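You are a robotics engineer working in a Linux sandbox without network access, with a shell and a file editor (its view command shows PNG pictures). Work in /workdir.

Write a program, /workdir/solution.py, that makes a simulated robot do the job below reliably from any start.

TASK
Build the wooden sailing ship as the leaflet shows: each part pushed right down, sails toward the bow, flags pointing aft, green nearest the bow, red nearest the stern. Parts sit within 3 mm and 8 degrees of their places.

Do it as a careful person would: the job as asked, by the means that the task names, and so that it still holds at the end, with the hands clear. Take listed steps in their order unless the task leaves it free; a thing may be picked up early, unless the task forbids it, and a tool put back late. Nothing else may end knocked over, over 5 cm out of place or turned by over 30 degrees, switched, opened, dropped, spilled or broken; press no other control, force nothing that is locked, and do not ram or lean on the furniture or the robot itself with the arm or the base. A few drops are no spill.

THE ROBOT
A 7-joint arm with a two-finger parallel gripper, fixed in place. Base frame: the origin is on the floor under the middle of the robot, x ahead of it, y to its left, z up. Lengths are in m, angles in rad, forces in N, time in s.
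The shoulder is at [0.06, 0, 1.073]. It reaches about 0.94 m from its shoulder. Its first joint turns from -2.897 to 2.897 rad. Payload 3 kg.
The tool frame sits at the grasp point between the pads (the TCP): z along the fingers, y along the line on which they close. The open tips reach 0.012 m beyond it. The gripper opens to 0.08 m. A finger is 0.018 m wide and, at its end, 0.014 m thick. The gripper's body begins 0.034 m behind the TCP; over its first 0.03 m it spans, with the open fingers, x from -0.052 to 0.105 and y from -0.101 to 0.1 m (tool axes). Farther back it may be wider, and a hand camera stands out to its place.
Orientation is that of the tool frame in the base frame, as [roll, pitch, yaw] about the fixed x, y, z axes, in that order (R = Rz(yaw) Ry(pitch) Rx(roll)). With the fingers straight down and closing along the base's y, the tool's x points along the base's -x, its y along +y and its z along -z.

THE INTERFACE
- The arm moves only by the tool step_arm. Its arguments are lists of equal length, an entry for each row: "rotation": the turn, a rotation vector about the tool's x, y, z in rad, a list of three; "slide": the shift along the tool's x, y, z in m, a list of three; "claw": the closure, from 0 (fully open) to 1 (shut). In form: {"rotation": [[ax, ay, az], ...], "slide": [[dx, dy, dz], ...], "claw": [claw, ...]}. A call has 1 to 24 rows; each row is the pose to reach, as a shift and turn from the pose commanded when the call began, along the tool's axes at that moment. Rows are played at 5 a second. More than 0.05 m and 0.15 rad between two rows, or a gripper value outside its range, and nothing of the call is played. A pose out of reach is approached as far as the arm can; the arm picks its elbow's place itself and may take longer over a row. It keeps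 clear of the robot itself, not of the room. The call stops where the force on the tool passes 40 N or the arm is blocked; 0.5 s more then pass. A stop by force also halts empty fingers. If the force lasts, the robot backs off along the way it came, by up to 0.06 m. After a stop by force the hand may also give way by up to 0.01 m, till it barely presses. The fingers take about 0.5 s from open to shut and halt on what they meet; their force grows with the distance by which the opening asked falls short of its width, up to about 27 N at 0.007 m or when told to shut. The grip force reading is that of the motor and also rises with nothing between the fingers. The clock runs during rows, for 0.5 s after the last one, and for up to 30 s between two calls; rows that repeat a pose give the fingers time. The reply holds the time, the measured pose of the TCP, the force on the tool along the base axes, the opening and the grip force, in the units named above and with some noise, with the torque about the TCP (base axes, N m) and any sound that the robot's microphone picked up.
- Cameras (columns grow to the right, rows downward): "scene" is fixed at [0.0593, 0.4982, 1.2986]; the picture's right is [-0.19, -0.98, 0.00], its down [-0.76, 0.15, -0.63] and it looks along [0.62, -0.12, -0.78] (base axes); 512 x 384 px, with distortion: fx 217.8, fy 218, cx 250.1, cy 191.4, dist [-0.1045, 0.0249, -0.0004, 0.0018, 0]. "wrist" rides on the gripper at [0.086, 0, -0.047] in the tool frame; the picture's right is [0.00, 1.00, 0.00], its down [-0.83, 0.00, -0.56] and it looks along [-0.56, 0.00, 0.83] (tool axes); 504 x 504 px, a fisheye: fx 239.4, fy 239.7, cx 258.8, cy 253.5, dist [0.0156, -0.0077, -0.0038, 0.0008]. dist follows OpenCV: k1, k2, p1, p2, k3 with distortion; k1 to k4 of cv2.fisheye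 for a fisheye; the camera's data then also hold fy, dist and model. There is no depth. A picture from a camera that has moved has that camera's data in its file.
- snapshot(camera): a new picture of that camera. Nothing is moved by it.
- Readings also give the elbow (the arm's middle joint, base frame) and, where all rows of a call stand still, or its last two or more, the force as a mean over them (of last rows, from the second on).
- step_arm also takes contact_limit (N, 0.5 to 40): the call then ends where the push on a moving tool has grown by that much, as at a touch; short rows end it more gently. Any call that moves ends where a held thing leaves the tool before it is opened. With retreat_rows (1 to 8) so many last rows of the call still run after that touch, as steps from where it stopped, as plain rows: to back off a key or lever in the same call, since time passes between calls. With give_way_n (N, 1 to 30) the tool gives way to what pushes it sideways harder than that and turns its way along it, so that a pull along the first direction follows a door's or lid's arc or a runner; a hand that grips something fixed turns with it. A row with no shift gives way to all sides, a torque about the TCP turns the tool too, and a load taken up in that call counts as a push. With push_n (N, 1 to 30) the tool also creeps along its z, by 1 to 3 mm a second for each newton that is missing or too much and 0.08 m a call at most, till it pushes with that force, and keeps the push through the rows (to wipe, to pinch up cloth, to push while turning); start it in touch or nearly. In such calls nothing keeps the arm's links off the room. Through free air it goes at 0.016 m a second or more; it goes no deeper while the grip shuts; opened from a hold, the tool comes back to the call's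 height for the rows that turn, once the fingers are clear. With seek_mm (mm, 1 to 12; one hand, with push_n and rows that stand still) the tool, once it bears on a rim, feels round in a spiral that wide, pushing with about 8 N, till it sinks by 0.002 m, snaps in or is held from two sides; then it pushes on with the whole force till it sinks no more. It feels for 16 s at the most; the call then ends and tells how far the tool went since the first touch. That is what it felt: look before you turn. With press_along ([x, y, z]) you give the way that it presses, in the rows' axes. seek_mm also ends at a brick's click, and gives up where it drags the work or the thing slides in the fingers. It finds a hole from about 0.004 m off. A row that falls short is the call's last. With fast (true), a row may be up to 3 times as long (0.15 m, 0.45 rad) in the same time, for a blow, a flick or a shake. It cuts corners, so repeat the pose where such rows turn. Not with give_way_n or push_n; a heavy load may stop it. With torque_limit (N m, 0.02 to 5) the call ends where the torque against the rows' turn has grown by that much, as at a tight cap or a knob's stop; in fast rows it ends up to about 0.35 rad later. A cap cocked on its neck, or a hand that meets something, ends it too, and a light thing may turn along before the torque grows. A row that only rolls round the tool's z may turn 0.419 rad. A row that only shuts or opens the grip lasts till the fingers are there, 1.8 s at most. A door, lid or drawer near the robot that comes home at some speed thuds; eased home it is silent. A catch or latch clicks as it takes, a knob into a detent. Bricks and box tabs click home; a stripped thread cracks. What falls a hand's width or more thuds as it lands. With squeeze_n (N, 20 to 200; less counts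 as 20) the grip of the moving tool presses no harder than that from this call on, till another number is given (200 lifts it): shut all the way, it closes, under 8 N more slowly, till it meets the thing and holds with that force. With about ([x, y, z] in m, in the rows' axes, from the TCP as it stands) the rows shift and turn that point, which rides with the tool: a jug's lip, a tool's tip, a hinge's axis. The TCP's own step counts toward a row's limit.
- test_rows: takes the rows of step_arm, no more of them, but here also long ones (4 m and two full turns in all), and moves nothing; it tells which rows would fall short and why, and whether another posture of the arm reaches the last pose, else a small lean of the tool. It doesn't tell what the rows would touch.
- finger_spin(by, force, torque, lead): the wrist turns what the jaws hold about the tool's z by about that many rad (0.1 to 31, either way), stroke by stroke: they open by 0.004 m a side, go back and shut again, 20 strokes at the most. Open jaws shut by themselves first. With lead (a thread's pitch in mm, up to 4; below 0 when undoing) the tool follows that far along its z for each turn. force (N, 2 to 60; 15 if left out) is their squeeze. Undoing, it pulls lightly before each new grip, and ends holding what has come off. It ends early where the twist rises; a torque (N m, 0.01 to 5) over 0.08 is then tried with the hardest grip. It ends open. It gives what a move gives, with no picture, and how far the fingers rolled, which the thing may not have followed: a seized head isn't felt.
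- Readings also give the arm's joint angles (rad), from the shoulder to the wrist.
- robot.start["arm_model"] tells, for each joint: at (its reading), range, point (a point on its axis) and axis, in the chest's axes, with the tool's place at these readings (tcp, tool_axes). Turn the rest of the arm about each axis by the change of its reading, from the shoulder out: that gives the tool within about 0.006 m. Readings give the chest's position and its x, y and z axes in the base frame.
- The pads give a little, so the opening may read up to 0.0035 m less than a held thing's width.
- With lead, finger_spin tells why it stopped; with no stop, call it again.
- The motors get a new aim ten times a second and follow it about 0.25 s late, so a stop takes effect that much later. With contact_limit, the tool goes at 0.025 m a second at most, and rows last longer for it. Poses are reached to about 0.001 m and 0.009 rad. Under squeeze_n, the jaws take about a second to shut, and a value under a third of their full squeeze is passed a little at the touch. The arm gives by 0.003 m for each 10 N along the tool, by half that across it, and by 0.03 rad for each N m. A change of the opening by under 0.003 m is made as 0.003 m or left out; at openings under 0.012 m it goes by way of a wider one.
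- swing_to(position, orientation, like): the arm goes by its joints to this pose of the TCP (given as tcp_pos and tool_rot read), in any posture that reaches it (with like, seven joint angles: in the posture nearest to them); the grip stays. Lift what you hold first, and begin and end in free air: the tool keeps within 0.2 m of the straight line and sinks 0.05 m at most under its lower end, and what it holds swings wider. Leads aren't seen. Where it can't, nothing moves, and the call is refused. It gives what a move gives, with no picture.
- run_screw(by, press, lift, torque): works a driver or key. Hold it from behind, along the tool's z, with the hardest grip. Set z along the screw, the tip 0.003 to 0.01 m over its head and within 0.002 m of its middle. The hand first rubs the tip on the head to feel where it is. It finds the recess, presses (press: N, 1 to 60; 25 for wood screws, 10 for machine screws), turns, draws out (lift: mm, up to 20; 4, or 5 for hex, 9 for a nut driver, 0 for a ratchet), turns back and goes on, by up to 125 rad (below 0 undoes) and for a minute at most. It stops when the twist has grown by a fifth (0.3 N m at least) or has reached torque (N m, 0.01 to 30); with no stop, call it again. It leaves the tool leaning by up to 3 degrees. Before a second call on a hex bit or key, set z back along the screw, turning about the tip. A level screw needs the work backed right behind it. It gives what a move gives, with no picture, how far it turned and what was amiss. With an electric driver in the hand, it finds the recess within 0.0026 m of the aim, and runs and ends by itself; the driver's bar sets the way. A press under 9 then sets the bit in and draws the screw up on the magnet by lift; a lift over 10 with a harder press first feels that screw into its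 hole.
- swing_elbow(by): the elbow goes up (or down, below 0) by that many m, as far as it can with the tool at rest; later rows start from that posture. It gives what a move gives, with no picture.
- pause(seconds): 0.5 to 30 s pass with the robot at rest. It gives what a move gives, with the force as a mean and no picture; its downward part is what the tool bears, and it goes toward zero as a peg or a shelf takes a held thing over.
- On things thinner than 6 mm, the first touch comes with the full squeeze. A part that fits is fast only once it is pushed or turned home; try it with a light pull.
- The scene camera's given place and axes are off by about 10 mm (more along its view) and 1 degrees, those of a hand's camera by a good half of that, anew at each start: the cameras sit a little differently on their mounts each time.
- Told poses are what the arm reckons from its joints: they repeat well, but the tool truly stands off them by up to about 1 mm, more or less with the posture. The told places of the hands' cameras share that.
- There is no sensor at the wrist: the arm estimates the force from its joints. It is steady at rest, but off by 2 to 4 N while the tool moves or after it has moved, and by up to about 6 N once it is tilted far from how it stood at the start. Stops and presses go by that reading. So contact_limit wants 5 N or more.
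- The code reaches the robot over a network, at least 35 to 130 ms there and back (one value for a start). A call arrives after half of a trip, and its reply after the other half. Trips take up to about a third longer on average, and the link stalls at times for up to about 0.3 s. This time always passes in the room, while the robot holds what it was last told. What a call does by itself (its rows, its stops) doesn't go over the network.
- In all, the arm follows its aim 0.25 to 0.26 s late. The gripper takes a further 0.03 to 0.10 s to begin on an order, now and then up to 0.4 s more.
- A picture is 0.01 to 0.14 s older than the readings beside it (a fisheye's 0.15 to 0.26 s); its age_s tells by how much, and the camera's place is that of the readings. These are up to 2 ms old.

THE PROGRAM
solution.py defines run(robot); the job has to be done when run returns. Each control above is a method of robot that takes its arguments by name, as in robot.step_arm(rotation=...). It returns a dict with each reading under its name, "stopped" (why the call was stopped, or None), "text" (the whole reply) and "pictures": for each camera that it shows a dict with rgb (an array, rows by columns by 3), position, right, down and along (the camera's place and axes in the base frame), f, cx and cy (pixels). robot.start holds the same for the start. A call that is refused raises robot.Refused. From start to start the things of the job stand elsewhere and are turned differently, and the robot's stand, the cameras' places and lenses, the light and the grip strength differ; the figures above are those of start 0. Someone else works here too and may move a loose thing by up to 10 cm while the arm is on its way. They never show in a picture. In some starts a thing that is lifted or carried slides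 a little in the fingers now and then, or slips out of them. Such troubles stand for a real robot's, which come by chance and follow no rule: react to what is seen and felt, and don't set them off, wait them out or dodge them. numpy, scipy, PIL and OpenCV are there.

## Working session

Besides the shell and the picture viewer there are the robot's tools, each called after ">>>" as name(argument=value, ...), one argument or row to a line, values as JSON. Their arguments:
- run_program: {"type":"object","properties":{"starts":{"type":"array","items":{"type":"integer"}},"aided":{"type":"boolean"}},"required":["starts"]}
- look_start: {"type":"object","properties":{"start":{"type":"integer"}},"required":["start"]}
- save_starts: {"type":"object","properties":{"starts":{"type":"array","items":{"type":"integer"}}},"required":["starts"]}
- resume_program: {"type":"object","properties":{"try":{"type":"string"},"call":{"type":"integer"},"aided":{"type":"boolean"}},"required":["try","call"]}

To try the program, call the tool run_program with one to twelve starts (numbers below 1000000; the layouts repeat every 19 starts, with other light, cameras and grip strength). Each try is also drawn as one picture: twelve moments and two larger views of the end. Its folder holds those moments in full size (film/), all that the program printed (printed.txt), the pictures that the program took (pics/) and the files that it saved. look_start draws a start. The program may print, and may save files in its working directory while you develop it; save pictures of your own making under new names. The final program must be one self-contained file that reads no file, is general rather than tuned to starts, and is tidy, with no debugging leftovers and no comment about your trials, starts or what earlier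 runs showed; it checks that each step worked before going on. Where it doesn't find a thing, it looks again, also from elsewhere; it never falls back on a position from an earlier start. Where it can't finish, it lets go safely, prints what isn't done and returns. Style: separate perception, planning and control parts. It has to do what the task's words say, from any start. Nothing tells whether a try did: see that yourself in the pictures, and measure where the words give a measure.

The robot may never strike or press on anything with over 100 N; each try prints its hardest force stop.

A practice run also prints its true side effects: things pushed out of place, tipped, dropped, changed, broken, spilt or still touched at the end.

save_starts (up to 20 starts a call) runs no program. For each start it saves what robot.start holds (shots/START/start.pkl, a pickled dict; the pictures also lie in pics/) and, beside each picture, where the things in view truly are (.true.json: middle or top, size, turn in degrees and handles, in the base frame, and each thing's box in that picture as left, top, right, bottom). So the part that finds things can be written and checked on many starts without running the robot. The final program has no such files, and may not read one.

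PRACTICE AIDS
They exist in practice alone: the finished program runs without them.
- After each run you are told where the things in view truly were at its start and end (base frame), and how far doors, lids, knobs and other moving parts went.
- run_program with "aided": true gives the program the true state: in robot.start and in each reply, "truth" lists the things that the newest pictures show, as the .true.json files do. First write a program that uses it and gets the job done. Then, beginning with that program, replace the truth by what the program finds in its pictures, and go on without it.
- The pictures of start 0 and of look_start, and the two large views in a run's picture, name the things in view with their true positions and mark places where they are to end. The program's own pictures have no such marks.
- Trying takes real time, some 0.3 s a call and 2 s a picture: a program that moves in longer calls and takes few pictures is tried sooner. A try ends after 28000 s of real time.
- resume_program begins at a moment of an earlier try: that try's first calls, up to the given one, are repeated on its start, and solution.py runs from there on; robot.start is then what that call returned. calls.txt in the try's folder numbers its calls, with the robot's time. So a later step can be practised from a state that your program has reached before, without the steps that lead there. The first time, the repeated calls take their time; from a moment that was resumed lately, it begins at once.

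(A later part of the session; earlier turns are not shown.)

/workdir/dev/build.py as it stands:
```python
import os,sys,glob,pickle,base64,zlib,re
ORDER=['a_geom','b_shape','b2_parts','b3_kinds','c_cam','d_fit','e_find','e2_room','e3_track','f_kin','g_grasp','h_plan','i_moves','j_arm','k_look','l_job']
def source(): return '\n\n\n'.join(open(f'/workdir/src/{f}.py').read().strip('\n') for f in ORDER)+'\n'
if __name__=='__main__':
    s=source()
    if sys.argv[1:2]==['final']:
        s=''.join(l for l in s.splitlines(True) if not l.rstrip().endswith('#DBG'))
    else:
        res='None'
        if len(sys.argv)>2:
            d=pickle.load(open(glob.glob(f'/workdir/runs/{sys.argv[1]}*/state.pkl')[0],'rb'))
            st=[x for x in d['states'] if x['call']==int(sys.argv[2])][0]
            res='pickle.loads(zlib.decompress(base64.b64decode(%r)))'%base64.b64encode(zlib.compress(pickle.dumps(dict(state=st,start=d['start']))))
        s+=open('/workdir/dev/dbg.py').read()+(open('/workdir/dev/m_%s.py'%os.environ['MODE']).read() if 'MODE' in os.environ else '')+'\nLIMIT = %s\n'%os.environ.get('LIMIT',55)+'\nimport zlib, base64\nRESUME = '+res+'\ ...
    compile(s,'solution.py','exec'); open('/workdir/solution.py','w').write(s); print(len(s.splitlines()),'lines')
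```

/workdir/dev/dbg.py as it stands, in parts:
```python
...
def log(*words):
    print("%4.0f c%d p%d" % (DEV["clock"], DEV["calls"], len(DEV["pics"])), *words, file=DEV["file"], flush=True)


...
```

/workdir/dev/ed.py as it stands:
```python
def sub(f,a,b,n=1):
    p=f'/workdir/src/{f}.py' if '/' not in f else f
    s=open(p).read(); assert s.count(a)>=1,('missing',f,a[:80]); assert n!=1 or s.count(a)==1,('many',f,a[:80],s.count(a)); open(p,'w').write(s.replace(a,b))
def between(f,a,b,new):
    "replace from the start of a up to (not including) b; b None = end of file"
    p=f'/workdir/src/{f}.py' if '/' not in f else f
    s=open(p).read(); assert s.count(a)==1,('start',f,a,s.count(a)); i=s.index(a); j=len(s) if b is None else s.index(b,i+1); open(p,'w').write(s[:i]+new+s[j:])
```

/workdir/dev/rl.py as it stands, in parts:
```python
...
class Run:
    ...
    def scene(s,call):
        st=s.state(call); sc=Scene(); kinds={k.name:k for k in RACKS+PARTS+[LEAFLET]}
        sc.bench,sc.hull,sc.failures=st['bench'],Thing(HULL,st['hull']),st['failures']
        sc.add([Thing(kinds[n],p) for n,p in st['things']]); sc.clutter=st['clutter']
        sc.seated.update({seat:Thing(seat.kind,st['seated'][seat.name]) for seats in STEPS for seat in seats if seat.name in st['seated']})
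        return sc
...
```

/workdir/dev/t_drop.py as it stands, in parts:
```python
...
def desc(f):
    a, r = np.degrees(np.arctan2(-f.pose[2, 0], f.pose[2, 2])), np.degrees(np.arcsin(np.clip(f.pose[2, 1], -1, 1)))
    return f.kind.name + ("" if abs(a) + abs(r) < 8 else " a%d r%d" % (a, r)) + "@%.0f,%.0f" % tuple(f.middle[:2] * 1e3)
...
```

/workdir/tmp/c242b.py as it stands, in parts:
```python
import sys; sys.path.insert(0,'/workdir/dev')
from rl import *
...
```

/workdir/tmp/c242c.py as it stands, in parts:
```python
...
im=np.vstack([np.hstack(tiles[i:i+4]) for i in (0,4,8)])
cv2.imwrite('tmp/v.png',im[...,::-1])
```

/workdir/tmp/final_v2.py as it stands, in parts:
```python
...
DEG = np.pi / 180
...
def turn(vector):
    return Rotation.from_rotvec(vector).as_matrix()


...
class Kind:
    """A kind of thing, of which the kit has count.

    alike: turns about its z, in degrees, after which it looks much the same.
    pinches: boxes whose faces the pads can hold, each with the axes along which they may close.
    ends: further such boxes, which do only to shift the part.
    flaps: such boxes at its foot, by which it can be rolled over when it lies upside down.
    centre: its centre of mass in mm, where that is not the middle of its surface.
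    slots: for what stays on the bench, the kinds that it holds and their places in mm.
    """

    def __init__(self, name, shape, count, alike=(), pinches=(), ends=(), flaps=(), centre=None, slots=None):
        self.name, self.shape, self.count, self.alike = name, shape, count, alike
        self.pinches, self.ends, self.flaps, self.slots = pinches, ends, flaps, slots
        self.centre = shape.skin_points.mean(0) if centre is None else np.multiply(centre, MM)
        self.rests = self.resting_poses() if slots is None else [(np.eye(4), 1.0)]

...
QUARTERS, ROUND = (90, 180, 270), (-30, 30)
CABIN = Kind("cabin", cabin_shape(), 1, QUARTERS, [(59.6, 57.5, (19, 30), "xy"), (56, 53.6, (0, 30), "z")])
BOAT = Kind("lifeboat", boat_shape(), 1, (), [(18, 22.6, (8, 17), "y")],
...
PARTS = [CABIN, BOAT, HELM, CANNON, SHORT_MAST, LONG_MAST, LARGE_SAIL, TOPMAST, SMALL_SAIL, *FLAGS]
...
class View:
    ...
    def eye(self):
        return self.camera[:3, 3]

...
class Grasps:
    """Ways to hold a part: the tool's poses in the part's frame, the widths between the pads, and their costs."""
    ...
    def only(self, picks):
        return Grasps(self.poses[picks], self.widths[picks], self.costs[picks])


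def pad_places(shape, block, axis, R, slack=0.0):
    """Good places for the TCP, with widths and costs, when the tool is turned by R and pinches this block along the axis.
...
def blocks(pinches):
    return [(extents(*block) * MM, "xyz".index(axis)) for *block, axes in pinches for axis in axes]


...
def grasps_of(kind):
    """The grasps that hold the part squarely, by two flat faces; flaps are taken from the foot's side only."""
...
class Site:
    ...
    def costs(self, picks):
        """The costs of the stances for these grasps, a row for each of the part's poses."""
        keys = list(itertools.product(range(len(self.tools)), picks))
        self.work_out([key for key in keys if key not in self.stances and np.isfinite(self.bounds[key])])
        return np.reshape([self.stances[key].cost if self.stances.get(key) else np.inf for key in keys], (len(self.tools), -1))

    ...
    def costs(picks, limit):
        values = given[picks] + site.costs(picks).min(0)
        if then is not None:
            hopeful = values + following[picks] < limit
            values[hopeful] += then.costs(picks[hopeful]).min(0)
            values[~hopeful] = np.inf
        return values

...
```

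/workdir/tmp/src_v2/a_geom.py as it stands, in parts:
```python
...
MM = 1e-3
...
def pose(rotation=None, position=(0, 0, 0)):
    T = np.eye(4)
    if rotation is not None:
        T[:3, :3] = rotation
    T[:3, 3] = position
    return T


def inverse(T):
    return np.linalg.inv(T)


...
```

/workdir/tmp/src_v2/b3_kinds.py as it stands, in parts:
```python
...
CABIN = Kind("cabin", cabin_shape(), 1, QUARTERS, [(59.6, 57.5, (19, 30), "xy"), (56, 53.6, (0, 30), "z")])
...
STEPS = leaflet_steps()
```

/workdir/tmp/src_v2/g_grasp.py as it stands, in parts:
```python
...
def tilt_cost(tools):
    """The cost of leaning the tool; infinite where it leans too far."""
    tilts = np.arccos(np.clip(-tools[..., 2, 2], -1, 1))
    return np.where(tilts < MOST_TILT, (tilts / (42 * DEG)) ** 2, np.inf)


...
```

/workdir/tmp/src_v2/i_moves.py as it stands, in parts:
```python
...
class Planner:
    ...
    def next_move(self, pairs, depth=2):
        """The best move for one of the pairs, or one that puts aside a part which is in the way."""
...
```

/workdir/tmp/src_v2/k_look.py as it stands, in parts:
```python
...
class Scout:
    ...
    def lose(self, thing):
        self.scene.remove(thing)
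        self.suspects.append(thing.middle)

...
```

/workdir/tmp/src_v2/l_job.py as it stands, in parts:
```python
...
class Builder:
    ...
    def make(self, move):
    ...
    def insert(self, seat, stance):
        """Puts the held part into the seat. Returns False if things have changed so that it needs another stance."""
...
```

```bash
cd /workdir; tail -n +70 runs/036_start248/log.txt | cut -c1-200| head -20; for s in 249 250 251 252; do echo "== $s"; cut -c1-190 runs/036_start$s/log.txt | grep -v "press\|base\|again\|checkpoint\|helm\|hull 0" | tail -n +5| head -24; done; grep -n "SAYS\|STOP" runs/036_start248/log.txt | cut -c1-150; cat src/g_grasp.py
```

```text
 477 c224 p95 search [0.182  0.4447 0.8243]
 491 c236 p101 found ['cabin a169 r0@157,532'] lacking []
 491 c236 p101 checkpoint cpu 282 mem 260/408
 491 c236 p101 MOVE cabin a169 r0@157,532 -> cabin  15.0 w58 tilt 16
 524 c240 p103   seen 0.52 [1.2 -0.4 0.9|-0.4 -0.8 0.2] 
 524 c240 p103   hull 0.60 False [-0.1 2.8 -0.0|0.0 -0.0 0.2]
 528 c243 p104   again 0.55 [-0.2 -0.0 -0.1|-0.0 0.0 0.1]
 531 c246 p105   again 0.55 [-0.3 0.0 -0.1|0.1 -0.1 -0.0]
 533 c248 p106   pinch 0.85 open 57.4 1 [0.0 -0.4 -0.2|0.2 0.2 -0.3]
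 536 c251 p107   held 0.76 square [0.1 -0.4 -0.5|0.1 0.2 -0.1] 
 549 c252 p107 STOP stopped in row 13: the held thing left the tool; the commanded pose is now the measured one [157.8 478.5 813.7|124.8 -72.2 58.2]
 549 c252 p107 TROUBLE the part slipped out of the fingers
 549 c252 p107 checkpoint cpu 312 mem 260/408
 549 c252 p107 search [0.1578 0.4785 0.8137]
 562 c264 p113 found ['cabin a-85 r0@146,508'] lacking []
 562 c264 p113 checkpoint cpu 316 mem 264/408
== 249
 117 c70 p34   seen 0.82 [-0.1 0.3 0.5|0.1 -0.0 -0.1] 
 125 c78 p37   pinch 0.91 open 56.8 1 [-0.2 -0.5 -0.1|0.1 -0.3 -0.1]
 129 c81 p38   held 0.83 square [-0.5 0.2 -0.1|0.0 -0.1 0.0] 
 132 c82 p38 DROP cabin [190.4 433.7 836.1|-17.4 -114.0 0.7] up 0.43
 133 c83 p38   SAYS heard: thud
 134 c84 p38 TROUBLE dropped for practice
 134 c84 p38 search [0.1904 0.4337 0.836 ]
 148 c96 p44 found [] lacking ['cabin']
 214 c138 p65 found [] lacking ['cabin']
 214 c138 p65 MOVE small sail a-179 r0@359,195 -> None  5.6 w6 tilt 9
 252 c143 p67   seen 0.78 [-0.6 -0.4 -0.7|0.0 -0.2 0.2] 
 261 c151 p70   pinch 0.44 open 4.0 3 [0.2 -0.4 -0.8|0.3 -0.1 -0.9]
 264 c154 p71   held 0.75 askew [-0.5 0.4 0.6|0.5 -0.5 -0.9] 
 279 c160 p72   rolling [0.3 -0.6 0.1|0.1 -0.2 0.3] [-0.4, -0.5, 2.3] tilt 40 
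 282 c163 p73   roll [] [0.2, -0.3, -0.9]
 284 c166 p74   roll [] [0.8, -0.6, 0.5]
 287 c169 p75   roll [] [0.1, 0.2, 0.7]
 290 c172 p76   roll [] [0.4, -1.1, 0.8]
 293 c175 p77   roll [] [-0.5, -2.4, -0.1]
 295 c178 p78   roll [] [1.4, -1.5, 0.5]
 302 c184 p80   laid small sail a-43 r0@212,458 0.73 [3.1 1.0 -2.9|0.8 -0.0 1.1] 
 302 c184 p80 search [0.35919351 0.19537928 0.76000222]
 315 c196 p86 found [] lacking ['cabin']
 315 c196 p86 MOVE small sail a179 r0@664,156 -> None  7.3 w6 tilt 9
== 250
 127 c78 p37   pinch 0.87 open 59.0 1 [-0.2 1.1 -0.3|-0.1 -0.0 0.1]
 131 c81 p38   held 0.95 square [-0.2 -0.1 -0.8|-0.3 -0.3 0.1] 
 135 c83 p38 DROP cabin [495.7 308.2 843.0|89.6 -105.4 74.8] up 0.49
 137 c85 p38 TROUBLE dropped for practice
 137 c85 p38 search [0.4956 0.3082 0.843 ]
 150 c97 p44   audit green flag@489,274 0.00 4
 150 c97 p44 found ['cabin@503,272', 'green flag a-54 r0@530,144'] lacking []
 150 c97 p44 MOVE cabin@503,272 -> cabin direct 0.5 w58 tilt 9
 180 c101 p46   seen 0.78 [-0.2 -0.0 0.4|-0.1 0.0 -0.1] 
 189 c109 p49   pinch 0.91 open 57.2 1 [0.1 -0.2 0.1|0.1 -0.0 0.0]
 192 c112 p50   held 0.88 square [0.4 -0.5 0.0|-0.1 -0.1 0.0] 
 215 c132 p55   SEATED cabin
 215 c132 p55   sits cabin@648,333 0.77 2 [-0.4 -0.4 -0.4|0.0 0.1 0.4] 
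 236 c136 p57   seen 0.73 [0.6 -1.8 -1.0|-2.7 1.3 -0.5] 
 245 c144 p60   pinch 0.92 open 15.5 1 [0.0 0.3 -0.0|0.0 -0.0 0.2]
 248 c147 p61   held 0.93 square [0.2 -0.2 -1.2|0.0 -0.0 -0.0] 
== 251
 130 c78 p37   pinch 0.89 open 57.3 1 [-0.0 0.6 -0.0|-0.0 -0.0 0.0]
 134 c81 p38   held 0.81 square [0.4 0.5 -0.6|-0.1 0.1 0.1] 
 137 c82 p38 DROP cabin [181.2 531.8 903.4|91.2 126.1 -88.1] up 0.43
 138 c83 p38   SAYS heard: thud
 139 c84 p38   SAYS heard: thud
 139 c84 p38 TROUBLE dropped for practice
 139 c84 p38 search [0.1813 0.5318 0.9035]
 157 c97 p44   audit yellow flag@177,436 0.26 4
 157 c97 p44 found [] lacking ['cabin']
 157 c97 p44 found [] lacking ['cabin']
 230 c139 p65   audit yellow flag@177,436 0.24 4
 230 c139 p65 found [] lacking ['cabin']
 230 c139 p65 MOVE small sail a-43 r0@366,238 -> None  4.6 w18 tilt 2
 269 c144 p67   seen 0.65 [-1.3 0.1 0.5|-0.0 -0.0 0.0] 
 277 c152 p70   pinch 0.88 open 17.6 1 [-0.1 0.1 -0.1|-0.0 -0.0 -0.1]
 281 c155 p71   held 0.74 square [-0.6 0.7 -0.1|0.1 -0.2 0.0] 
 305 c168 p74   laid small sail a-43 r0@694,371 0.62 [-0.0 0.8 0.6|0.1 -0.0 0.3] 
 305 c168 p74 search [0.36608639 0.23827289 0.74711443]
 318 c180 p80 found [] lacking ['cabin']
 381 c222 p101   audit yellow flag@177,436 0.20 4
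 381 c222 p101 found [] lacking ['cabin']
 454 c264 p122   audit yellow flag@177,436 0.18 4
 454 c264 p122 found [] lacking ['cabin']
== 252
 128 c78 p37   pinch 0.88 open 57.0 1 [-0.0 -0.2 -0.0|-0.1 0.0 0.1]
 132 c81 p38   held 0.75 square [-0.1 0.2 -0.0|0.1 -0.1 -0.1] 
 135 c82 p38 DROP cabin [199.0 428.6 837.8|115.6 44.5 46.6] up 0.47
 137 c84 p38 TROUBLE dropped for practice
 137 c84 p38 search [0.199  0.4286 0.8378]
 153 c97 p44 found ['cabin a86 r0@283,453'] lacking []
 153 c97 p44 MOVE cabin a86 r0@283,453 -> cabin  7.1 w37 tilt 15
 188 c101 p46   seen 0.73 [0.3 0.1 -0.1|-0.3 -0.2 -0.2] 
 197 c109 p49   pinch 0.82 open 29.7 1 [-0.4 0.1 -0.5|4.0 -1.0 -0.3]
 201 c112 p50   held 0.70 square [-0.7 0.8 -0.8|4.2 -0.8 -0.4] 
 207 c114 p50 DROP cabin [283.9 457.0 878.1|-115.0 -21.7 33.0] up -0.88
 210 c116 p50 TROUBLE dropped for practice
 210 c116 p50 search [0.2839 0.4571 0.8782]
 238 c130 p55   elbow [ 0.541  0.948  0.693  1.295 -0.541  1.525  0.166]
 242 c133 p56   audit yellow flag@231,447 0.00 4
 242 c133 p56 found ['cabin@164,490'] lacking ['yellow flag']
 242 c133 p56 found [] lacking ['yellow flag']
 242 c133 p56 MOVE cabin@164,490 -> cabin direct 0.2 w58 tilt 9
 268 c137 p58   seen 0.67 [0.3 0.3 0.3|-0.1 -0.0 -0.2] 
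 276 c145 p61   pinch 0.86 open 57.5 1 [0.0 0.4 0.0|-0.1 -0.1 -0.2]
 279 c148 p62   held 0.78 square [0.4 0.5 -0.2|0.1 -0.5 -0.1] 
 300 c168 p67   SEATED cabin
 300 c168 p67   sits cabin@253,593 0.72 2 [-0.1 -0.0 -0.4|-0.2 -0.2 0.3] 
 307 c172 p69   seen 0.53 [0.2 -0.1 -0.2|-0.0 -0.0 1.0] 
52: 392 c195 p83 STOP stopped in row 4: the held thing left the tool; the commanded pose is now the measured one [144.9 484.8 798.0|168.7 45.3 -23.1]
67: 477 c224 p95 STOP stopped in row 20: the held thing left the tool; the commanded pose is now the measured one [182.0 444.7 824.3|-36.3 -140.8 -39.
80: 549 c252 p107 STOP stopped in row 13: the held thing left the tool; the commanded pose is now the measured one [157.8 478.5 813.7|124.8 -72.2 58.2


# =============================================================================
# Planning: grasps
# =============================================================================

MOST_TILT = 56 * DEG
FINGER_TIP = 11.5 * MM
PAD_GAP = 4.5 * MM
MOVE_COST = 3.0  # what it costs to put a part down and take it anew; a cost of 1 is a slight risk


class Grasps:
    """Ways to hold a part: the tool's poses in the part's frame, the widths between the pads, and their costs."""

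    def __init__(self, poses, widths, costs):
        self.poses, self.widths, self.costs = np.reshape(poses, (-1, 4, 4)), np.array(widths), np.array(costs)

    def __len__(self):
        return len(self.costs)

    def only(self, picks):
        return Grasps(self.poses[picks], self.widths[picks], self.costs[picks])


def pad_places(shape, block, axis, R, slack=0.0):
    """Good places for the TCP, with widths and costs, when the tool is turned by R and pinches this block along the axis.

    slack tells how far the rest of the shape may stand out between the pads.
    """
    middle, size = block.mean(1), np.ptp(block, axis=1)
    width, first, second = size @ np.abs(R[:, 1]) + 2 * slack, (axis + 1) % 3, (axis + 2) % 3
    face = np.zeros((11, 11, 3))
    face[..., first], face[..., second] = np.meshgrid(*[np.linspace(-5, 5, 11) / 11 * size[k] for k in (first, second)])
    face, points = face.reshape(-1, 3) @ R, (shape.rough - middle) @ R
    beyond, finger = np.abs(points[:, 1]) - width / 2, PAD_GAP + 16 * MM + np.clip(-0.8 * points[:, 2] - 5 * MM, 0, 12 * MM)
    proud = np.r_[points[(beyond > 0.5 * MM) & (beyond < finger) & (np.abs(points[:, 0]) < 25 * MM)], [(1, 1, 1)]]
    sides, depths = (g.reshape(-1, 1) * MM for g in np.meshgrid(np.arange(-10, 11, 2), np.arange(-20, 4, 1.25)))
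    touch = (np.abs(face[:, 0] - sides) < 8.9 * MM) & (np.abs(face[:, 2] - depths - 1.8 * MM) < 7.8 * MM)
    area = touch.mean(1) * size[first] * size[second] / MM ** 2 + 1e-6
    contact = touch @ face / np.maximum(touch.sum(1, keepdims=True), 1)
    finger_room = np.maximum(np.abs(proud[:, 0] - sides) - 9.5 * MM, proud[:, 2] - depths - FINGER_TIP).min(1)
    palm_room = points[:, 2].min() - depths[:, 0] + 34 * MM
    lever = np.linalg.norm((middle + contact @ R.T)[:, :2], axis=1)
    off_pad = np.hypot(contact[:, 0] - sides[:, 0], contact[:, 2] - depths[:, 0] - 1.8 * MM)
    costs = ((60 / area) ** 2 + 0.3 * (np.minimum(lever, 15 * MM) / (10 * MM)) ** 2 + 0.5 * (off_pad / (10 * MM)) ** 2
             + np.clip(1 - finger_room / (4 * MM), 0, 9) ** 2 + np.clip(1 - palm_room / (10 * MM), 0, 9) ** 2)
    costs[(area < 35) | (finger_room < 1.2 * MM) | (palm_room < 3 * MM) | (width > 0.078 - 2 * PAD_GAP)] = np.inf
    table = costs.reshape(-1, 11)
    row, column = np.unravel_index(table.argmin(), table.shape)
    shallower = [r * 11 + table[r].argmin() for r in range(row + 1)]
    aside = [table[:, c].argmin() * 11 + c for c in (column - 4, column - 2, column + 2, column + 4) if 0 <= c < 11]
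    return [(pose(R * flip, middle + R @ (sides[k, 0], 0, depths[k, 0])), width, costs[k])
            for k in shallower + aside if costs[k] < min(3, costs.min() + 1.5) for flip in ((1, 1, 1), (-1, -1, 1))]


def blocks(pinches):
    return [(extents(*block) * MM, "xyz".index(axis)) for *block, axes in pinches for axis in axes]


@functools.cache
def grasps_of(kind):
    """The grasps that hold the part squarely, by two flat faces; flaps are taken from the foot's side only."""
    rows = []
    for pinches, least in ((kind.pinches, -2), (kind.flaps, 0.94)):
        for (block, axis), angle in itertools.product(blocks(pinches), np.arange(0, 360, 9)):
            R = turn(np.eye(3)[axis] * angle * DEG) @ np.roll(np.eye(3), axis - 1, 0)
            rows += pad_places(kind.shape, block, axis, R) if R[2, 2] > least else []
    return Grasps(*zip(*rows))


def rough_grasps(thing):
    """Grasps at any heading that will do to shift the part, and what they become as the pads turn it square between them."""
    rows, kind = [(np.eye(4), np.eye(4), 0, np.inf)], thing.kind
    holds = [(*block, most_skew * DEG, risk)
             for pinches, most_skew, risk in ((kind.pinches, 47, 0), (kind.ends, 47, 0.5), (kind.flaps, 10, 0.5))
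             for block in blocks(pinches)]
    for yaw, lean, roll in itertools.product(np.arange(0, 180, 10), np.arange(-45, 46, 15), (0, -13, 13)):
        R = thing.pose[:3, :3].T @ Rotation.from_euler("ZYX", (yaw, lean, roll), degrees=True).as_matrix() @ TOOL_DOWN
        for block, axis, most_skew, risk in holds:
            skew = np.arccos(min(abs(R[axis, 1]), 1))
            if skew < most_skew:
                swing = skew * np.linalg.norm(kind.shape.outmost - block.mean(1), axis=1).max()
                extra = risk + (skew / (45 * DEG)) ** 2 + (swing / 0.035) ** 2 + abs(lean) * DEG * skew + abs(roll) / 20
                squaring = np.r_[0, 0, 0, turn_vector(aligning(R[:, 1], np.eye(3)[axis] * np.sign(R[axis, 1])))]
                places = pad_places(kind.shape, block, axis, R, min(5 * MM, 12 * MM * skew))
                rows += [(T, nudged(T, squaring, block.mean(1)), width, cost + extra) for T, width, cost in places]
    open_poses, shut_poses, widths, costs = map(np.array, zip(*rows))
    fit_in = np.isfinite(costs + posture_cost(thing.pose @ open_poses, widths))
    return [Grasps(poses, widths, costs).only(fit_in) for poses in (open_poses, shut_poses)]


def squared(kind, at):
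    """The pose in which the pads will hold the part: a round one that lies rolls until its peg is square between them."""
    if not lying_spar(kind, at):
        return at
    return at @ pose(turn(EZ * ((heading(at[2, :3]) + np.pi / 4) % (np.pi / 2) - np.pi / 4)))


def tilt_cost(tools):
    """The cost of leaning the tool; infinite where it leans too far."""
    tilts = np.arccos(np.clip(-tools[..., 2, 2], -1, 1))
    return np.where(tilts < MOST_TILT, (tilts / (42 * DEG)) ** 2, np.inf)


def hand_bottom(tools, widths):
    """The lowest height to which the hand reaches, less the room that it should keep."""
    up, height = tools[..., 2, :3], tools[..., 2, 3]
    tips = FINGER_TIP * -up[..., 2] + 9 * MM * np.abs(up[..., 0]) + (widths / 2 + PAD_GAP + 14 * MM) * np.abs(up[..., 1])
    return height + np.minimum(-tips - 1.2 * MM, (up @ PALM.outmost.T).min(-1) - 5 * MM)


def posture_cost(tools, widths):
    return np.where(hand_bottom(tools, widths) > BENCH_Z, tilt_cost(tools), np.inf)


@functools.cache
def toppling(kind):
    """A table of the part's sides; for each, the rest that it comes to when let go with that side up, and how doubtful that is.

    A part that is nearly balanced may stay as it is.
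    """
    steps = np.arange(3000) + 0.5
    heights, angles = 1 - steps / 1500, steps * np.pi * (3 - np.sqrt(5))
    ups = np.c_[np.sqrt(1 - heights ** 2)[:, None] * np.c_[np.cos(angles), np.sin(angles)], heights]
    arms, rolled, rests = kind.shape.outmost - kind.centre, ups, np.array([T[2, :3] for T, _ in kind.rests])
    for _ in range(150):
        foot = arms[(rolled @ arms.T).argmin(1)]
        lever = foot - rolled * np.sum(foot * rolled, 1, keepdims=True)
        rolled = unit(rolled + 1.5 * DEG * unit(lever) * (np.linalg.norm(lever, axis=1, keepdims=True) > 2 * MM))
    table, outcomes = cKDTree(ups), (rolled @ rests.T).argmax(1)
    return table, outcomes, angle_between(rolled[table.query(ups, 24)[1]], rests[outcomes, None]).max(1)


LEANING = np.array([pose(turn(EY * angle * DEG) @ TOOL_DOWN) for angle in range(-55, 56, 5)])


def lay_options(kind, grasps):
    """For each grasp and each lean of the tool: the part's height over the bench when it is let go, its rest and the cost."""
    ups = np.einsum("lk,gjk->lgj", LEANING[:, 2, :3], grasps.poses[:, :3, :3])
    touching = np.array([-(up @ kind.shape.outmost.T).min(1) for up in ups])
    heights = np.maximum(touching, -np.sum(ups * grasps.poses[:, :3, 3], 2) - hand_bottom(LEANING[:, None], grasps.widths))
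    table, outcomes, doubts = toppling(kind)
    nearest = table.query(ups)[1]
    rests, rest_rows = outcomes[nearest], np.array([T[2] for T, _ in kind.rests])
    fall = heights + ups @ kind.centre - (rest_rows @ (*kind.centre, 1))[rests]
    on_belly = (rest_rows[:, 0] < -0.1) & (kind in SAILS)
    margins = np.array([margin for _, margin in kind.rests])
    on_end = (margins < 5 * DEG) & (np.abs(rest_rows[:, 2]) > 0.9)
    shaky = np.minimum(ramp(margins, 10 * DEG, 5 * DEG), 1) + 20 * (on_belly | on_end)
    costs = (tilt_cost(LEANING[:, None]) + fall / (10 * MM) + ramp(fall, 0.015, 0.025) + angle_between(ups, rest_rows[rests, :3])
             + 6 * doubts[nearest] + shaky[rests])
    costs[fall > 0.035] = np.inf
    flaps = by_flap(kind, grasps)
    rests[:, flaps], costs[:, flaps] = leaning_rest(kind), 1.0
    return heights.T, rests.T, costs.T


def at_rest_about(at, rest, point):
    """The pose in that rest which is nearest to this one, with the point of the part kept over its place."""
    R = aligning(at[:3, :3] @ rest[2, :3], EZ) @ at[:3, :3]
    return pose(R, (*(apply(at, point) - R @ point)[:2], BENCH_Z + rest[2, 3]))


def toppled(kind, at, rest):
    """The pose that a part takes when it topples over its lowest corner into that rest."""
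    return at_rest_about(at, rest, kind.shape.outmost[np.argmin(kind.shape.outmost @ at[2, :3])])


@functools.lru_cache(30)
def makeshifts_at(kind, place):
    grasps, shut = rough_grasps(Thing(kind, np.frombuffer(place).reshape(4, 4)))
    return grasps, *lay_options(kind, shut)[1:]


def makeshifts(thing):
    """The rough grasps for a part as it lies, with the rests that they lead to and the costs of that."""
    return makeshifts_at(thing.kind, thing.pose.tobytes())


def leaning_rest(kind):
    """The number of the rest from which a part is easily taken: it stands or, like a sail on its foot and its hub, leans back."""
    return np.argmax([T[2, :3] @ (1, 0, 1) for T, _ in kind.rests])


def on_its_back(kind, at):
    """Whether the part is a sail that stands on the back of its hub, from where a push tips it into its leaning rest."""
    return kind in SAILS and at[2, 0] > 0.75 and at[2, 2] < 0.35


def by_flap(kind, grasps):
    """Which of the grasps hold a sail by the foot of its cloth, as is needed to roll it over."""
    return (kind in SAILS) & (grasps.poses[:, 2, 3] < -12 * MM) & (grasps.poses[:, 2, 2] > 0.9)


def on_hub_edge(grasp):
    """The pose of a sail that hangs by its flap and stands on the back edge of its hub, tipped as far as the hand allows."""
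    for angle in range(220, 200, -2):
        at = pose(turn(EY * angle * DEG)) @ pose(None, (16.9 * MM, 0, -12 * MM))
        if hand_bottom(at @ grasp.poses[0], grasp.widths[0]) > 2 * MM:
            break
    return at


def rolling_path(grasp):
    """The tool's poses and openings that roll over a sail which stands on the edge of its hub, in the sail's frame.

    The fingers open step by step, while the tip of the one on the cloth's front leads it round the edge and down.
    """
    sail, front = on_hub_edge(grasp), np.sign(grasp.poses[0, 0, 1]) * EY / 2
    held, path = sail @ grasp.poses[0], [(grasp.poses[0], grasp.widths[0], 0)]
    tip = apply(held, front * grasp.widths[0] + FINGER_TIP * EZ)
    tips = [turn(EY * angle * DEG) @ tip for angle in (10, 23, 37, 52)]
    tips += [(x * MM, tip[1], z * MM) for x, z in ((36, 37), (48, 28))]
    for tip, width, back in zip(tips, np.multiply((13, 21, 32, 44, 50, 50), MM), range(4, 28, 4)):
        R = turn(EY * -back * DEG) @ held[:3, :3]
        path.append((inverse(sail) @ pose(R, tip - R @ (front * width + FINGER_TIP * EZ)), width, 0))
    return Grasps(*zip(*path))


def tipping_push(sail):
    """The pose into which the sail is tipped, and paths of the shut fingers that do it, for the ways the tool may face.

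    A sail that leans on its yard is pushed at the hub; one that stands straight is pressed at the foot of its cloth.
    """
    way, paths = unit(np.cross(sail.pose[:3, 1], EZ)), []
    if abs(sail.pose[2, 1]) > 0.25:
        spot, side, spacing, steps = (8 * MM, 0, 12 * MM), 1, 90, ((-8, -8), (18, -3))
    else:
        spot, side, spacing, steps = (21 * MM, 0, sail.shape.corners[:, 2].min() + 10 * MM), -1, 30, ((-8, 7), (14, -12))
    for angle in np.arange(0, 360, spacing) * DEG:
        R = turn(EZ * (heading(way) + angle)) @ TOOL_DOWN
        edge = FINGER_TIP * R[:, 2] + side * way * (np.abs(level(angle)) @ (9, 13, 0)) * MM
        paths.append([pose(R, apply(sail.pose, spot) - edge + (ahead * way + up * EZ) * MM) for ahead, up in steps])
    return toppled(sail.kind, sail.pose, sail.kind.rests[leaning_rest(sail.kind)][0]), paths


def nips(thing):
    """Grasps that take whatever bit of the part comes between the pads; they do only to drag it."""
    skin, rows = apply(thing.pose, thing.shape.rough), [(np.eye(4), 0, np.inf)]
    for yaw, lean in itertools.product(np.arange(0, 360, 15) * DEG, LEANING[[2, 5, 11, 17, 20]]):
        R = turn(EZ * yaw) @ lean[:3, :3]
        points, lowest = skin @ R, 2 * BENCH_Z + 0.5 * MM - hand_bottom(pose(R, BENCH_Z * EZ), 0)
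        for spot in thinned(np.c_[skin[:, :2], np.maximum(skin[:, 2], lowest)], 0.012) @ R:
            x, y, z = (points - spot).T
            between_jaws = (np.abs(x) < 11 * MM) & (z < FINGER_TIP + 2 * MM) & (np.abs(y) < 0.05)
            on_pads = (np.abs(x) < 7 * MM) & (np.abs(z - 2 * MM) < 7 * MM) & between_jaws
            if on_pads.sum() > 5 and z.min() > -0.028 and 5 * MM < (width := np.ptp(y[between_jaws])) < 0.068:
                at = pose(R, R @ (spot + EY * (y[between_jaws].min() + width / 2)))
                rows.append((inverse(thing.pose) @ at, width, 10 / on_pads.sum() + (width - np.ptp(y[on_pads])) / (5 * MM)))
    return Grasps(*zip(*rows))


@functools.cache
def regrasp_tables(kind):
    """The costs of taking the part from each rest with each grasp, and where each grasp can lay it at what cost."""
    grasps = grasps_of(kind)
    taking = [grasps.costs + posture_cost(squared(kind, shifted(T, BENCH_Z * EZ)) @ grasps.poses, grasps.widths)
              for T, _ in kind.rests]
    return np.array(taking), *lay_options(kind, grasps)[1:]


def regrasp_values(kind, finishing):
    """From the cost of finishing with each grasp: the cost from each rest on, and from each grasp on by way of a rest.

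    From a rest that allows no square grasp, the part has to be tipped over or turned in a rough one.
    """
    taking, rests, laying = regrasp_tables(kind)
    by_rest, righting = np.inf, np.where(np.isfinite(taking).any(1), np.inf, 7 * MOVE_COST)
    righting[[on_its_back(kind, T) for T, _ in kind.rests]] = MOVE_COST
    for _ in range(4):
        from_rest = (taking + np.minimum(finishing, by_rest)).min(1)
        from_rest = np.minimum(from_rest, righting + from_rest[leaning_rest(kind)])
        by_rest = (laying + from_rest[rests]).min(1) + MOVE_COST
    return from_rest, by_rest
```

```bash
cd /workdir; cat > tmp/c248.py <<'E'
import sys; sys.path.insert(0,'/workdir/dev')
from rl import *
np.set_printoptions(precision=1,suppress=True,linewidth=200)
r=Run(36,248)
tiles=[]
for p in (48,49,50,82,83,94,95,106,107):
    v=r.v(p); tiles.append(cv2.putText(np.ascontiguousarray(v.rgb[130:460,95:425]),str(p),(5,20),0,0.7,(255,0,0),2))
im=np.vstack([np.hstack(tiles[i:i+3]) for i in (0,3,6)]); cv2.imwrite('tmp/v.png',im[...,::-1])
for c,p in ((180,83),(236,106)):
    sc=r.scene(c); t=[t for t in sc.loose if t.kind is CABIN][0]; g=inverse(t.pose)@r.v(p).tool
    print(g[:3,3]/MM, g[:3,1], g[:3,2])
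E
python tmp/c248.py
```

```text
[-4.1 -0.3 18.2] [-0. -1.  0.] [ 0.5 -0.   0.9]
[-5.  -0.3 18.4] [ 0. -1.  0.] [0.4 0.  0.9]
```

View /workdir/tmp/v.png

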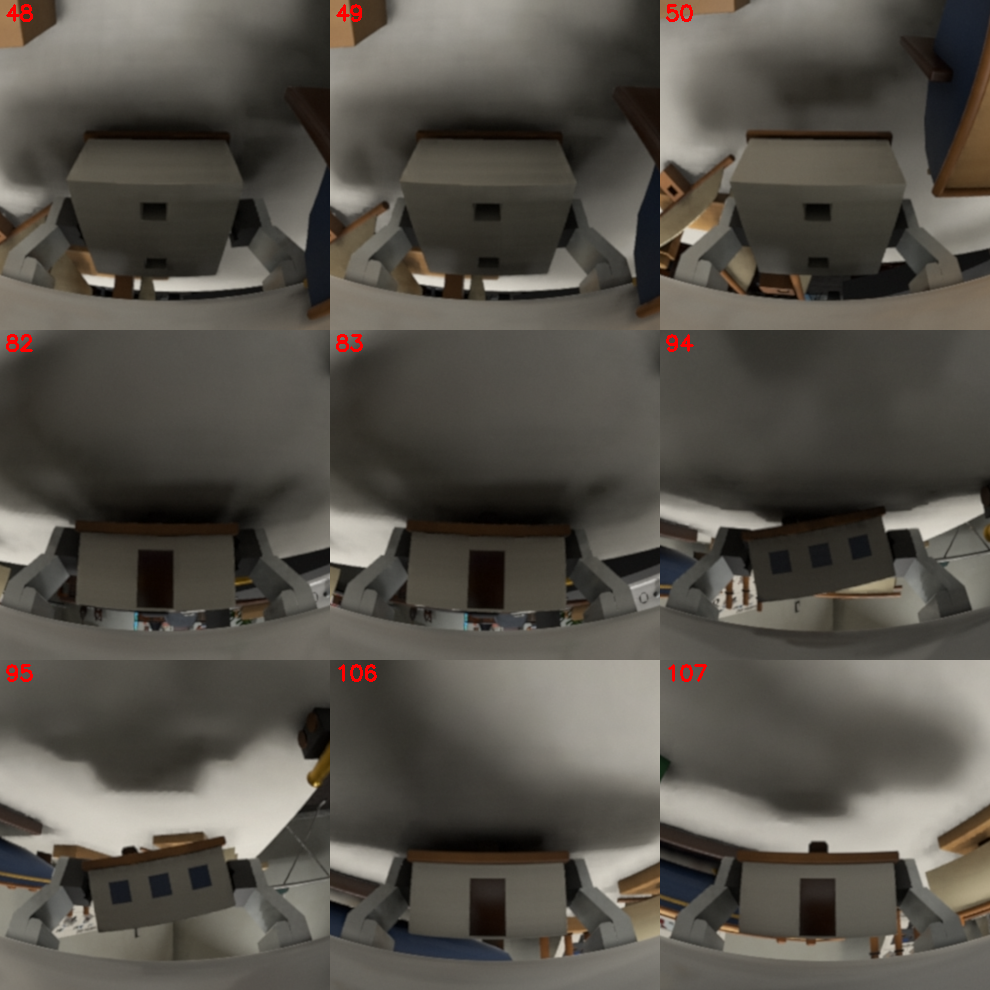

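```bash
cd /workdir; python - <<'E'
import sys; sys.path.insert(0,'dev')
from ed import *
sub('b3_kinds','''    ends: further such boxes''','''    eaves: such boxes at its top, which are to be taken from the top's side only.
    ends: further such boxes''')
sub('b3_kinds','''centre=None, slots=None):''','''centre=None, slots=None, eaves=()):''')
sub('b3_kinds','''        self.pinches, self.ends, self.flaps, self.slots = pinches, ends, flaps, slots
''','''        self.pinches, self.eaves, self.ends, self.flaps, self.slots = [*eaves, *pinches], eaves, ends, flaps, slots
''')
sub('b3_kinds','''[(59.6, 57.5, (19, 30), "xy"), (56, 53.6, (0, 30), "z")])''','''[(56, 53.6, (0, 30), "z"), (56, 53.6, (0, 22), "xy")],
             eaves=[(59.6, 57.5, (19, 30), "xy")])''')
between('g_grasp','''    """The grasps that hold the part squarely, by two''','''    return Grasps(*zip(*rows))''','''    """The grasps that hold the part squarely, by two flat faces; flaps are taken from the foot's side only."""
    rows = []
    for pinch in (*kind.pinches, *kind.flaps):
        least, most = 0.94 if pinch in kind.flaps else -2, -0.4 if pinch in kind.eaves else 2
        for (block, axis), angle in itertools.product(blocks([pinch]), np.arange(0, 360, 9)):
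            R = turn(np.eye(3)[axis] * angle * DEG) @ np.roll(np.eye(3), axis - 1, 0)
            rows += pad_places(kind.shape, block, axis, R) if least < R[2, 2] < most else []
''')
E
cat > tmp/g.py <<'E'
import sys; sys.path.insert(0,'/workdir/dev')
from rl import *
import importlib.util
sp=importlib.util.spec_from_file_location('v2','/workdir/tmp/final_v2.py'); v2=importlib.util.module_from_spec(sp); sp.loader.exec_module(v2)
np.set_printoptions(precision=2,suppress=True,linewidth=200)
for a,b in zip(PARTS,v2.PARTS):
    g,h=grasps_of(a),v2.grasps_of(b); print(a.name,len(g),len(h),len(g)==len(h) and np.allclose(g.poses,h.poses))
for M,K in ((globals(),CABIN),(vars(v2),v2.CABIN)):
    g=M['grasps_of'](K); fr,br=M['regrasp_values'](K,M['tilt_cost'](g.poses)); taking=M['regrasp_tables'](K)[0]
    print(fr)
    for i,(T,_) in enumerate(K.rests):
        k=(taking[i]+np.minimum(M['tilt_cost'](g.poses),br)).argmin(); print(T[2,:3],g.poses[k,:3,3]/MM,g.poses[k,:3,2],g.widths[k],g.costs[k])
E
python tmp/g.py; grep -n "def resume" -A32 dev/*.py | head -70
```

```text
cabin 3382 3100 False
lifeboat 1000 1000 True
helm 1982 1982 True
cannon 1852 1852 True
short mast 998 998 True
long mast 976 976 True
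large sail 812 812 True
topmast 996 996 True
small sail 866 866 True
green flag 1984 1984 True
yellow flag 1984 1984 True
red flag 1984 1984 True
[2.18 2.2  2.2  2.18 0.09 7.17]
[0.   1.   0.07] [ 0.    0.88 25.38] [ 0.   -0.71 -0.71] 0.0596 0.08825145045379859
[1.   0.   0.07] [ 1.77  0.   26.27] [-0.71  0.   -0.71] 0.0575 0.09719108773030753
[-1.    0.    0.07] [-1.77  0.   26.27] [ 0.71  0.   -0.71] 0.0575 0.09719108773030753
[-0.   -1.    0.07] [ 0.   -0.88 25.38] [ 0.    0.71 -0.71] 0.0596 0.08825145045379859
[0. 0. 1.] [ 2.    0.   25.75] [ 0.  0. -1.] 0.0575 0.08938581107954513
[ 0.2   0.   -0.98] [1.24 0.   6.93] [-0.71  0.    0.71] 0.0536 0.050292242908139696
[2.18 2.2  2.2  2.18 0.09 7.58]
[0.   1.   0.07] [ 0.    0.88 25.38] [ 0.   -0.71 -0.71] 0.0596 0.08825145045379859
[1.   0.   0.07] [ 1.77  0.   26.27] [-0.71  0.   -0.71] 0.0575 0.09719108773030753
[-1.    0.    0.07] [-1.77  0.   26.27] [ 0.71  0.   -0.71] 0.0575 0.09719108773030753
[-0.   -1.    0.07] [ 0.   -0.88 25.38] [ 0.    0.71 -0.71] 0.0596 0.08825145045379859
[0. 0. 1.] [ 2.    0.   25.75] [ 0.  0. -1.] 0.0575 0.08938581107954513
[ 0.2   0.   -0.98] [ 9.9   0.   20.26] [-0.71  0.    0.71] 0.0575 0.4561536001584523
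dev/dbg.py:95:def resume(b):
dev/dbg.py-96-    if RESUME is None:
dev/dbg.py-97-        return False
dev/dbg.py-98-    s, sc = RESUME["state"], b.scene
dev/dbg.py-99-    kinds = {k.name: k for k in RACKS + PARTS + [LEAFLET]}
dev/dbg.py-100-    sc.bench, sc.hull, sc.failures = s["bench"], Thing(HULL, s["hull"]), s["failures"]
dev/dbg.py-101-    sc.add([Thing(kinds[n], p) for n, p in s["things"]])
dev/dbg.py-102-    sc.clutter = s["clutter"]
dev/dbg.py-103-    sc.seated.update({seat: Thing(seat.kind, s["seated"][seat.name]) for seats in STEPS for seat in seats if seat.name in s["seated"]})
dev/dbg.py-104-    sc.ever_filled.update(sc.seated)
dev/dbg.py-105-    View.mount_error, b.arm.mount, b.arm.aim, b.arm.closure, b.scout.suspects = s["mount_error"], s["mount"], s["aim"], s["closure"], s["suspects"]
dev/dbg.py-106-    return True
dev/dbg.py-107-
dev/dbg.py-108-
dev/dbg.py-109-real_run = run
dev/dbg.py-110-
dev/dbg.py-111-
dev/dbg.py-112-def run(robot):
dev/dbg.py-113-    robot = Counted(robot)
dev/dbg.py-114-    if RESUME is not None:
dev/dbg.py-115-        robot.start = {**RESUME["start"], **{k: v for k, v in robot.start.items() if k != "pictures"}, "arm_model": RESUME["start"]["arm_model"]}
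dev/dbg.py-116-        DEV["calls"] = RESUME["state"]["call"]
dev/dbg.py-117-    DEV["start"] = {k: v for k, v in robot.start.items() if k != "pictures"}
dev/dbg.py-118-    DEV["start"]["pictures"] = {"wrist": {k: v for k, v in robot.start["pictures"]["wrist"].items() if k != "rgb"}}
dev/dbg.py-119-    log(os.getcwd(), os.cpu_count(), os.path.exists("/workdir/src"))
dev/dbg.py-120-    try:
dev/dbg.py-121-        real_run(robot)
dev/dbg.py-122-    except Exception:
dev/dbg.py-123-        log(traceback.format_exc())
dev/dbg.py-124-        print(traceback.format_exc()[-600:])
```

```bash
cd /workdir; cat > dev/m_cabin.py <<'E'


SPOIL = {"on": True, "goal": 0.5 if os.getpid() % 5 < 2 else -0.9, "n": 0}
STEPS[:] = [STEPS[0]]
plain_finishing, plain_advance = Planner.finishing, Builder.advance


def spoiled_finishing(self, kind, site=None):
    if kind is CABIN and SPOIL["on"]:
        return tilt_cost(CABIN.rests[-1][0] @ grasps_of(kind).poses)
    return plain_finishing(self, kind, site)


def spoiled_advance(self, seats):
    cabins = [t for t in self.scene.loose if t.kind is CABIN]
    if not SPOIL["on"] or not cabins:
        return plain_advance(self, seats)
    SPOIL["n"] += 1
    if cabins[0].pose[2, 2] < SPOIL["goal"] or SPOIL["n"] > 4:
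        SPOIL["on"] = False
        self.scene.detours.clear()
        self.scene.cleared = []
        log("SPOILED", desc(cabins[0]))
        self.scout.lose(cabins[0])
        self.scout.suspects[-1] = self.scout.suspects[-1] + np.random.default_rng().normal(0, 0.035, 3) * (1, 1, 0)
    else:
        self.make(self.planner.next_move([(cabins[0], None)]))


Planner.finishing, Builder.advance = spoiled_finishing, spoiled_advance
E
MODE=cabin LIMIT=16 python dev/build.py
```

```text
3199 lines
```

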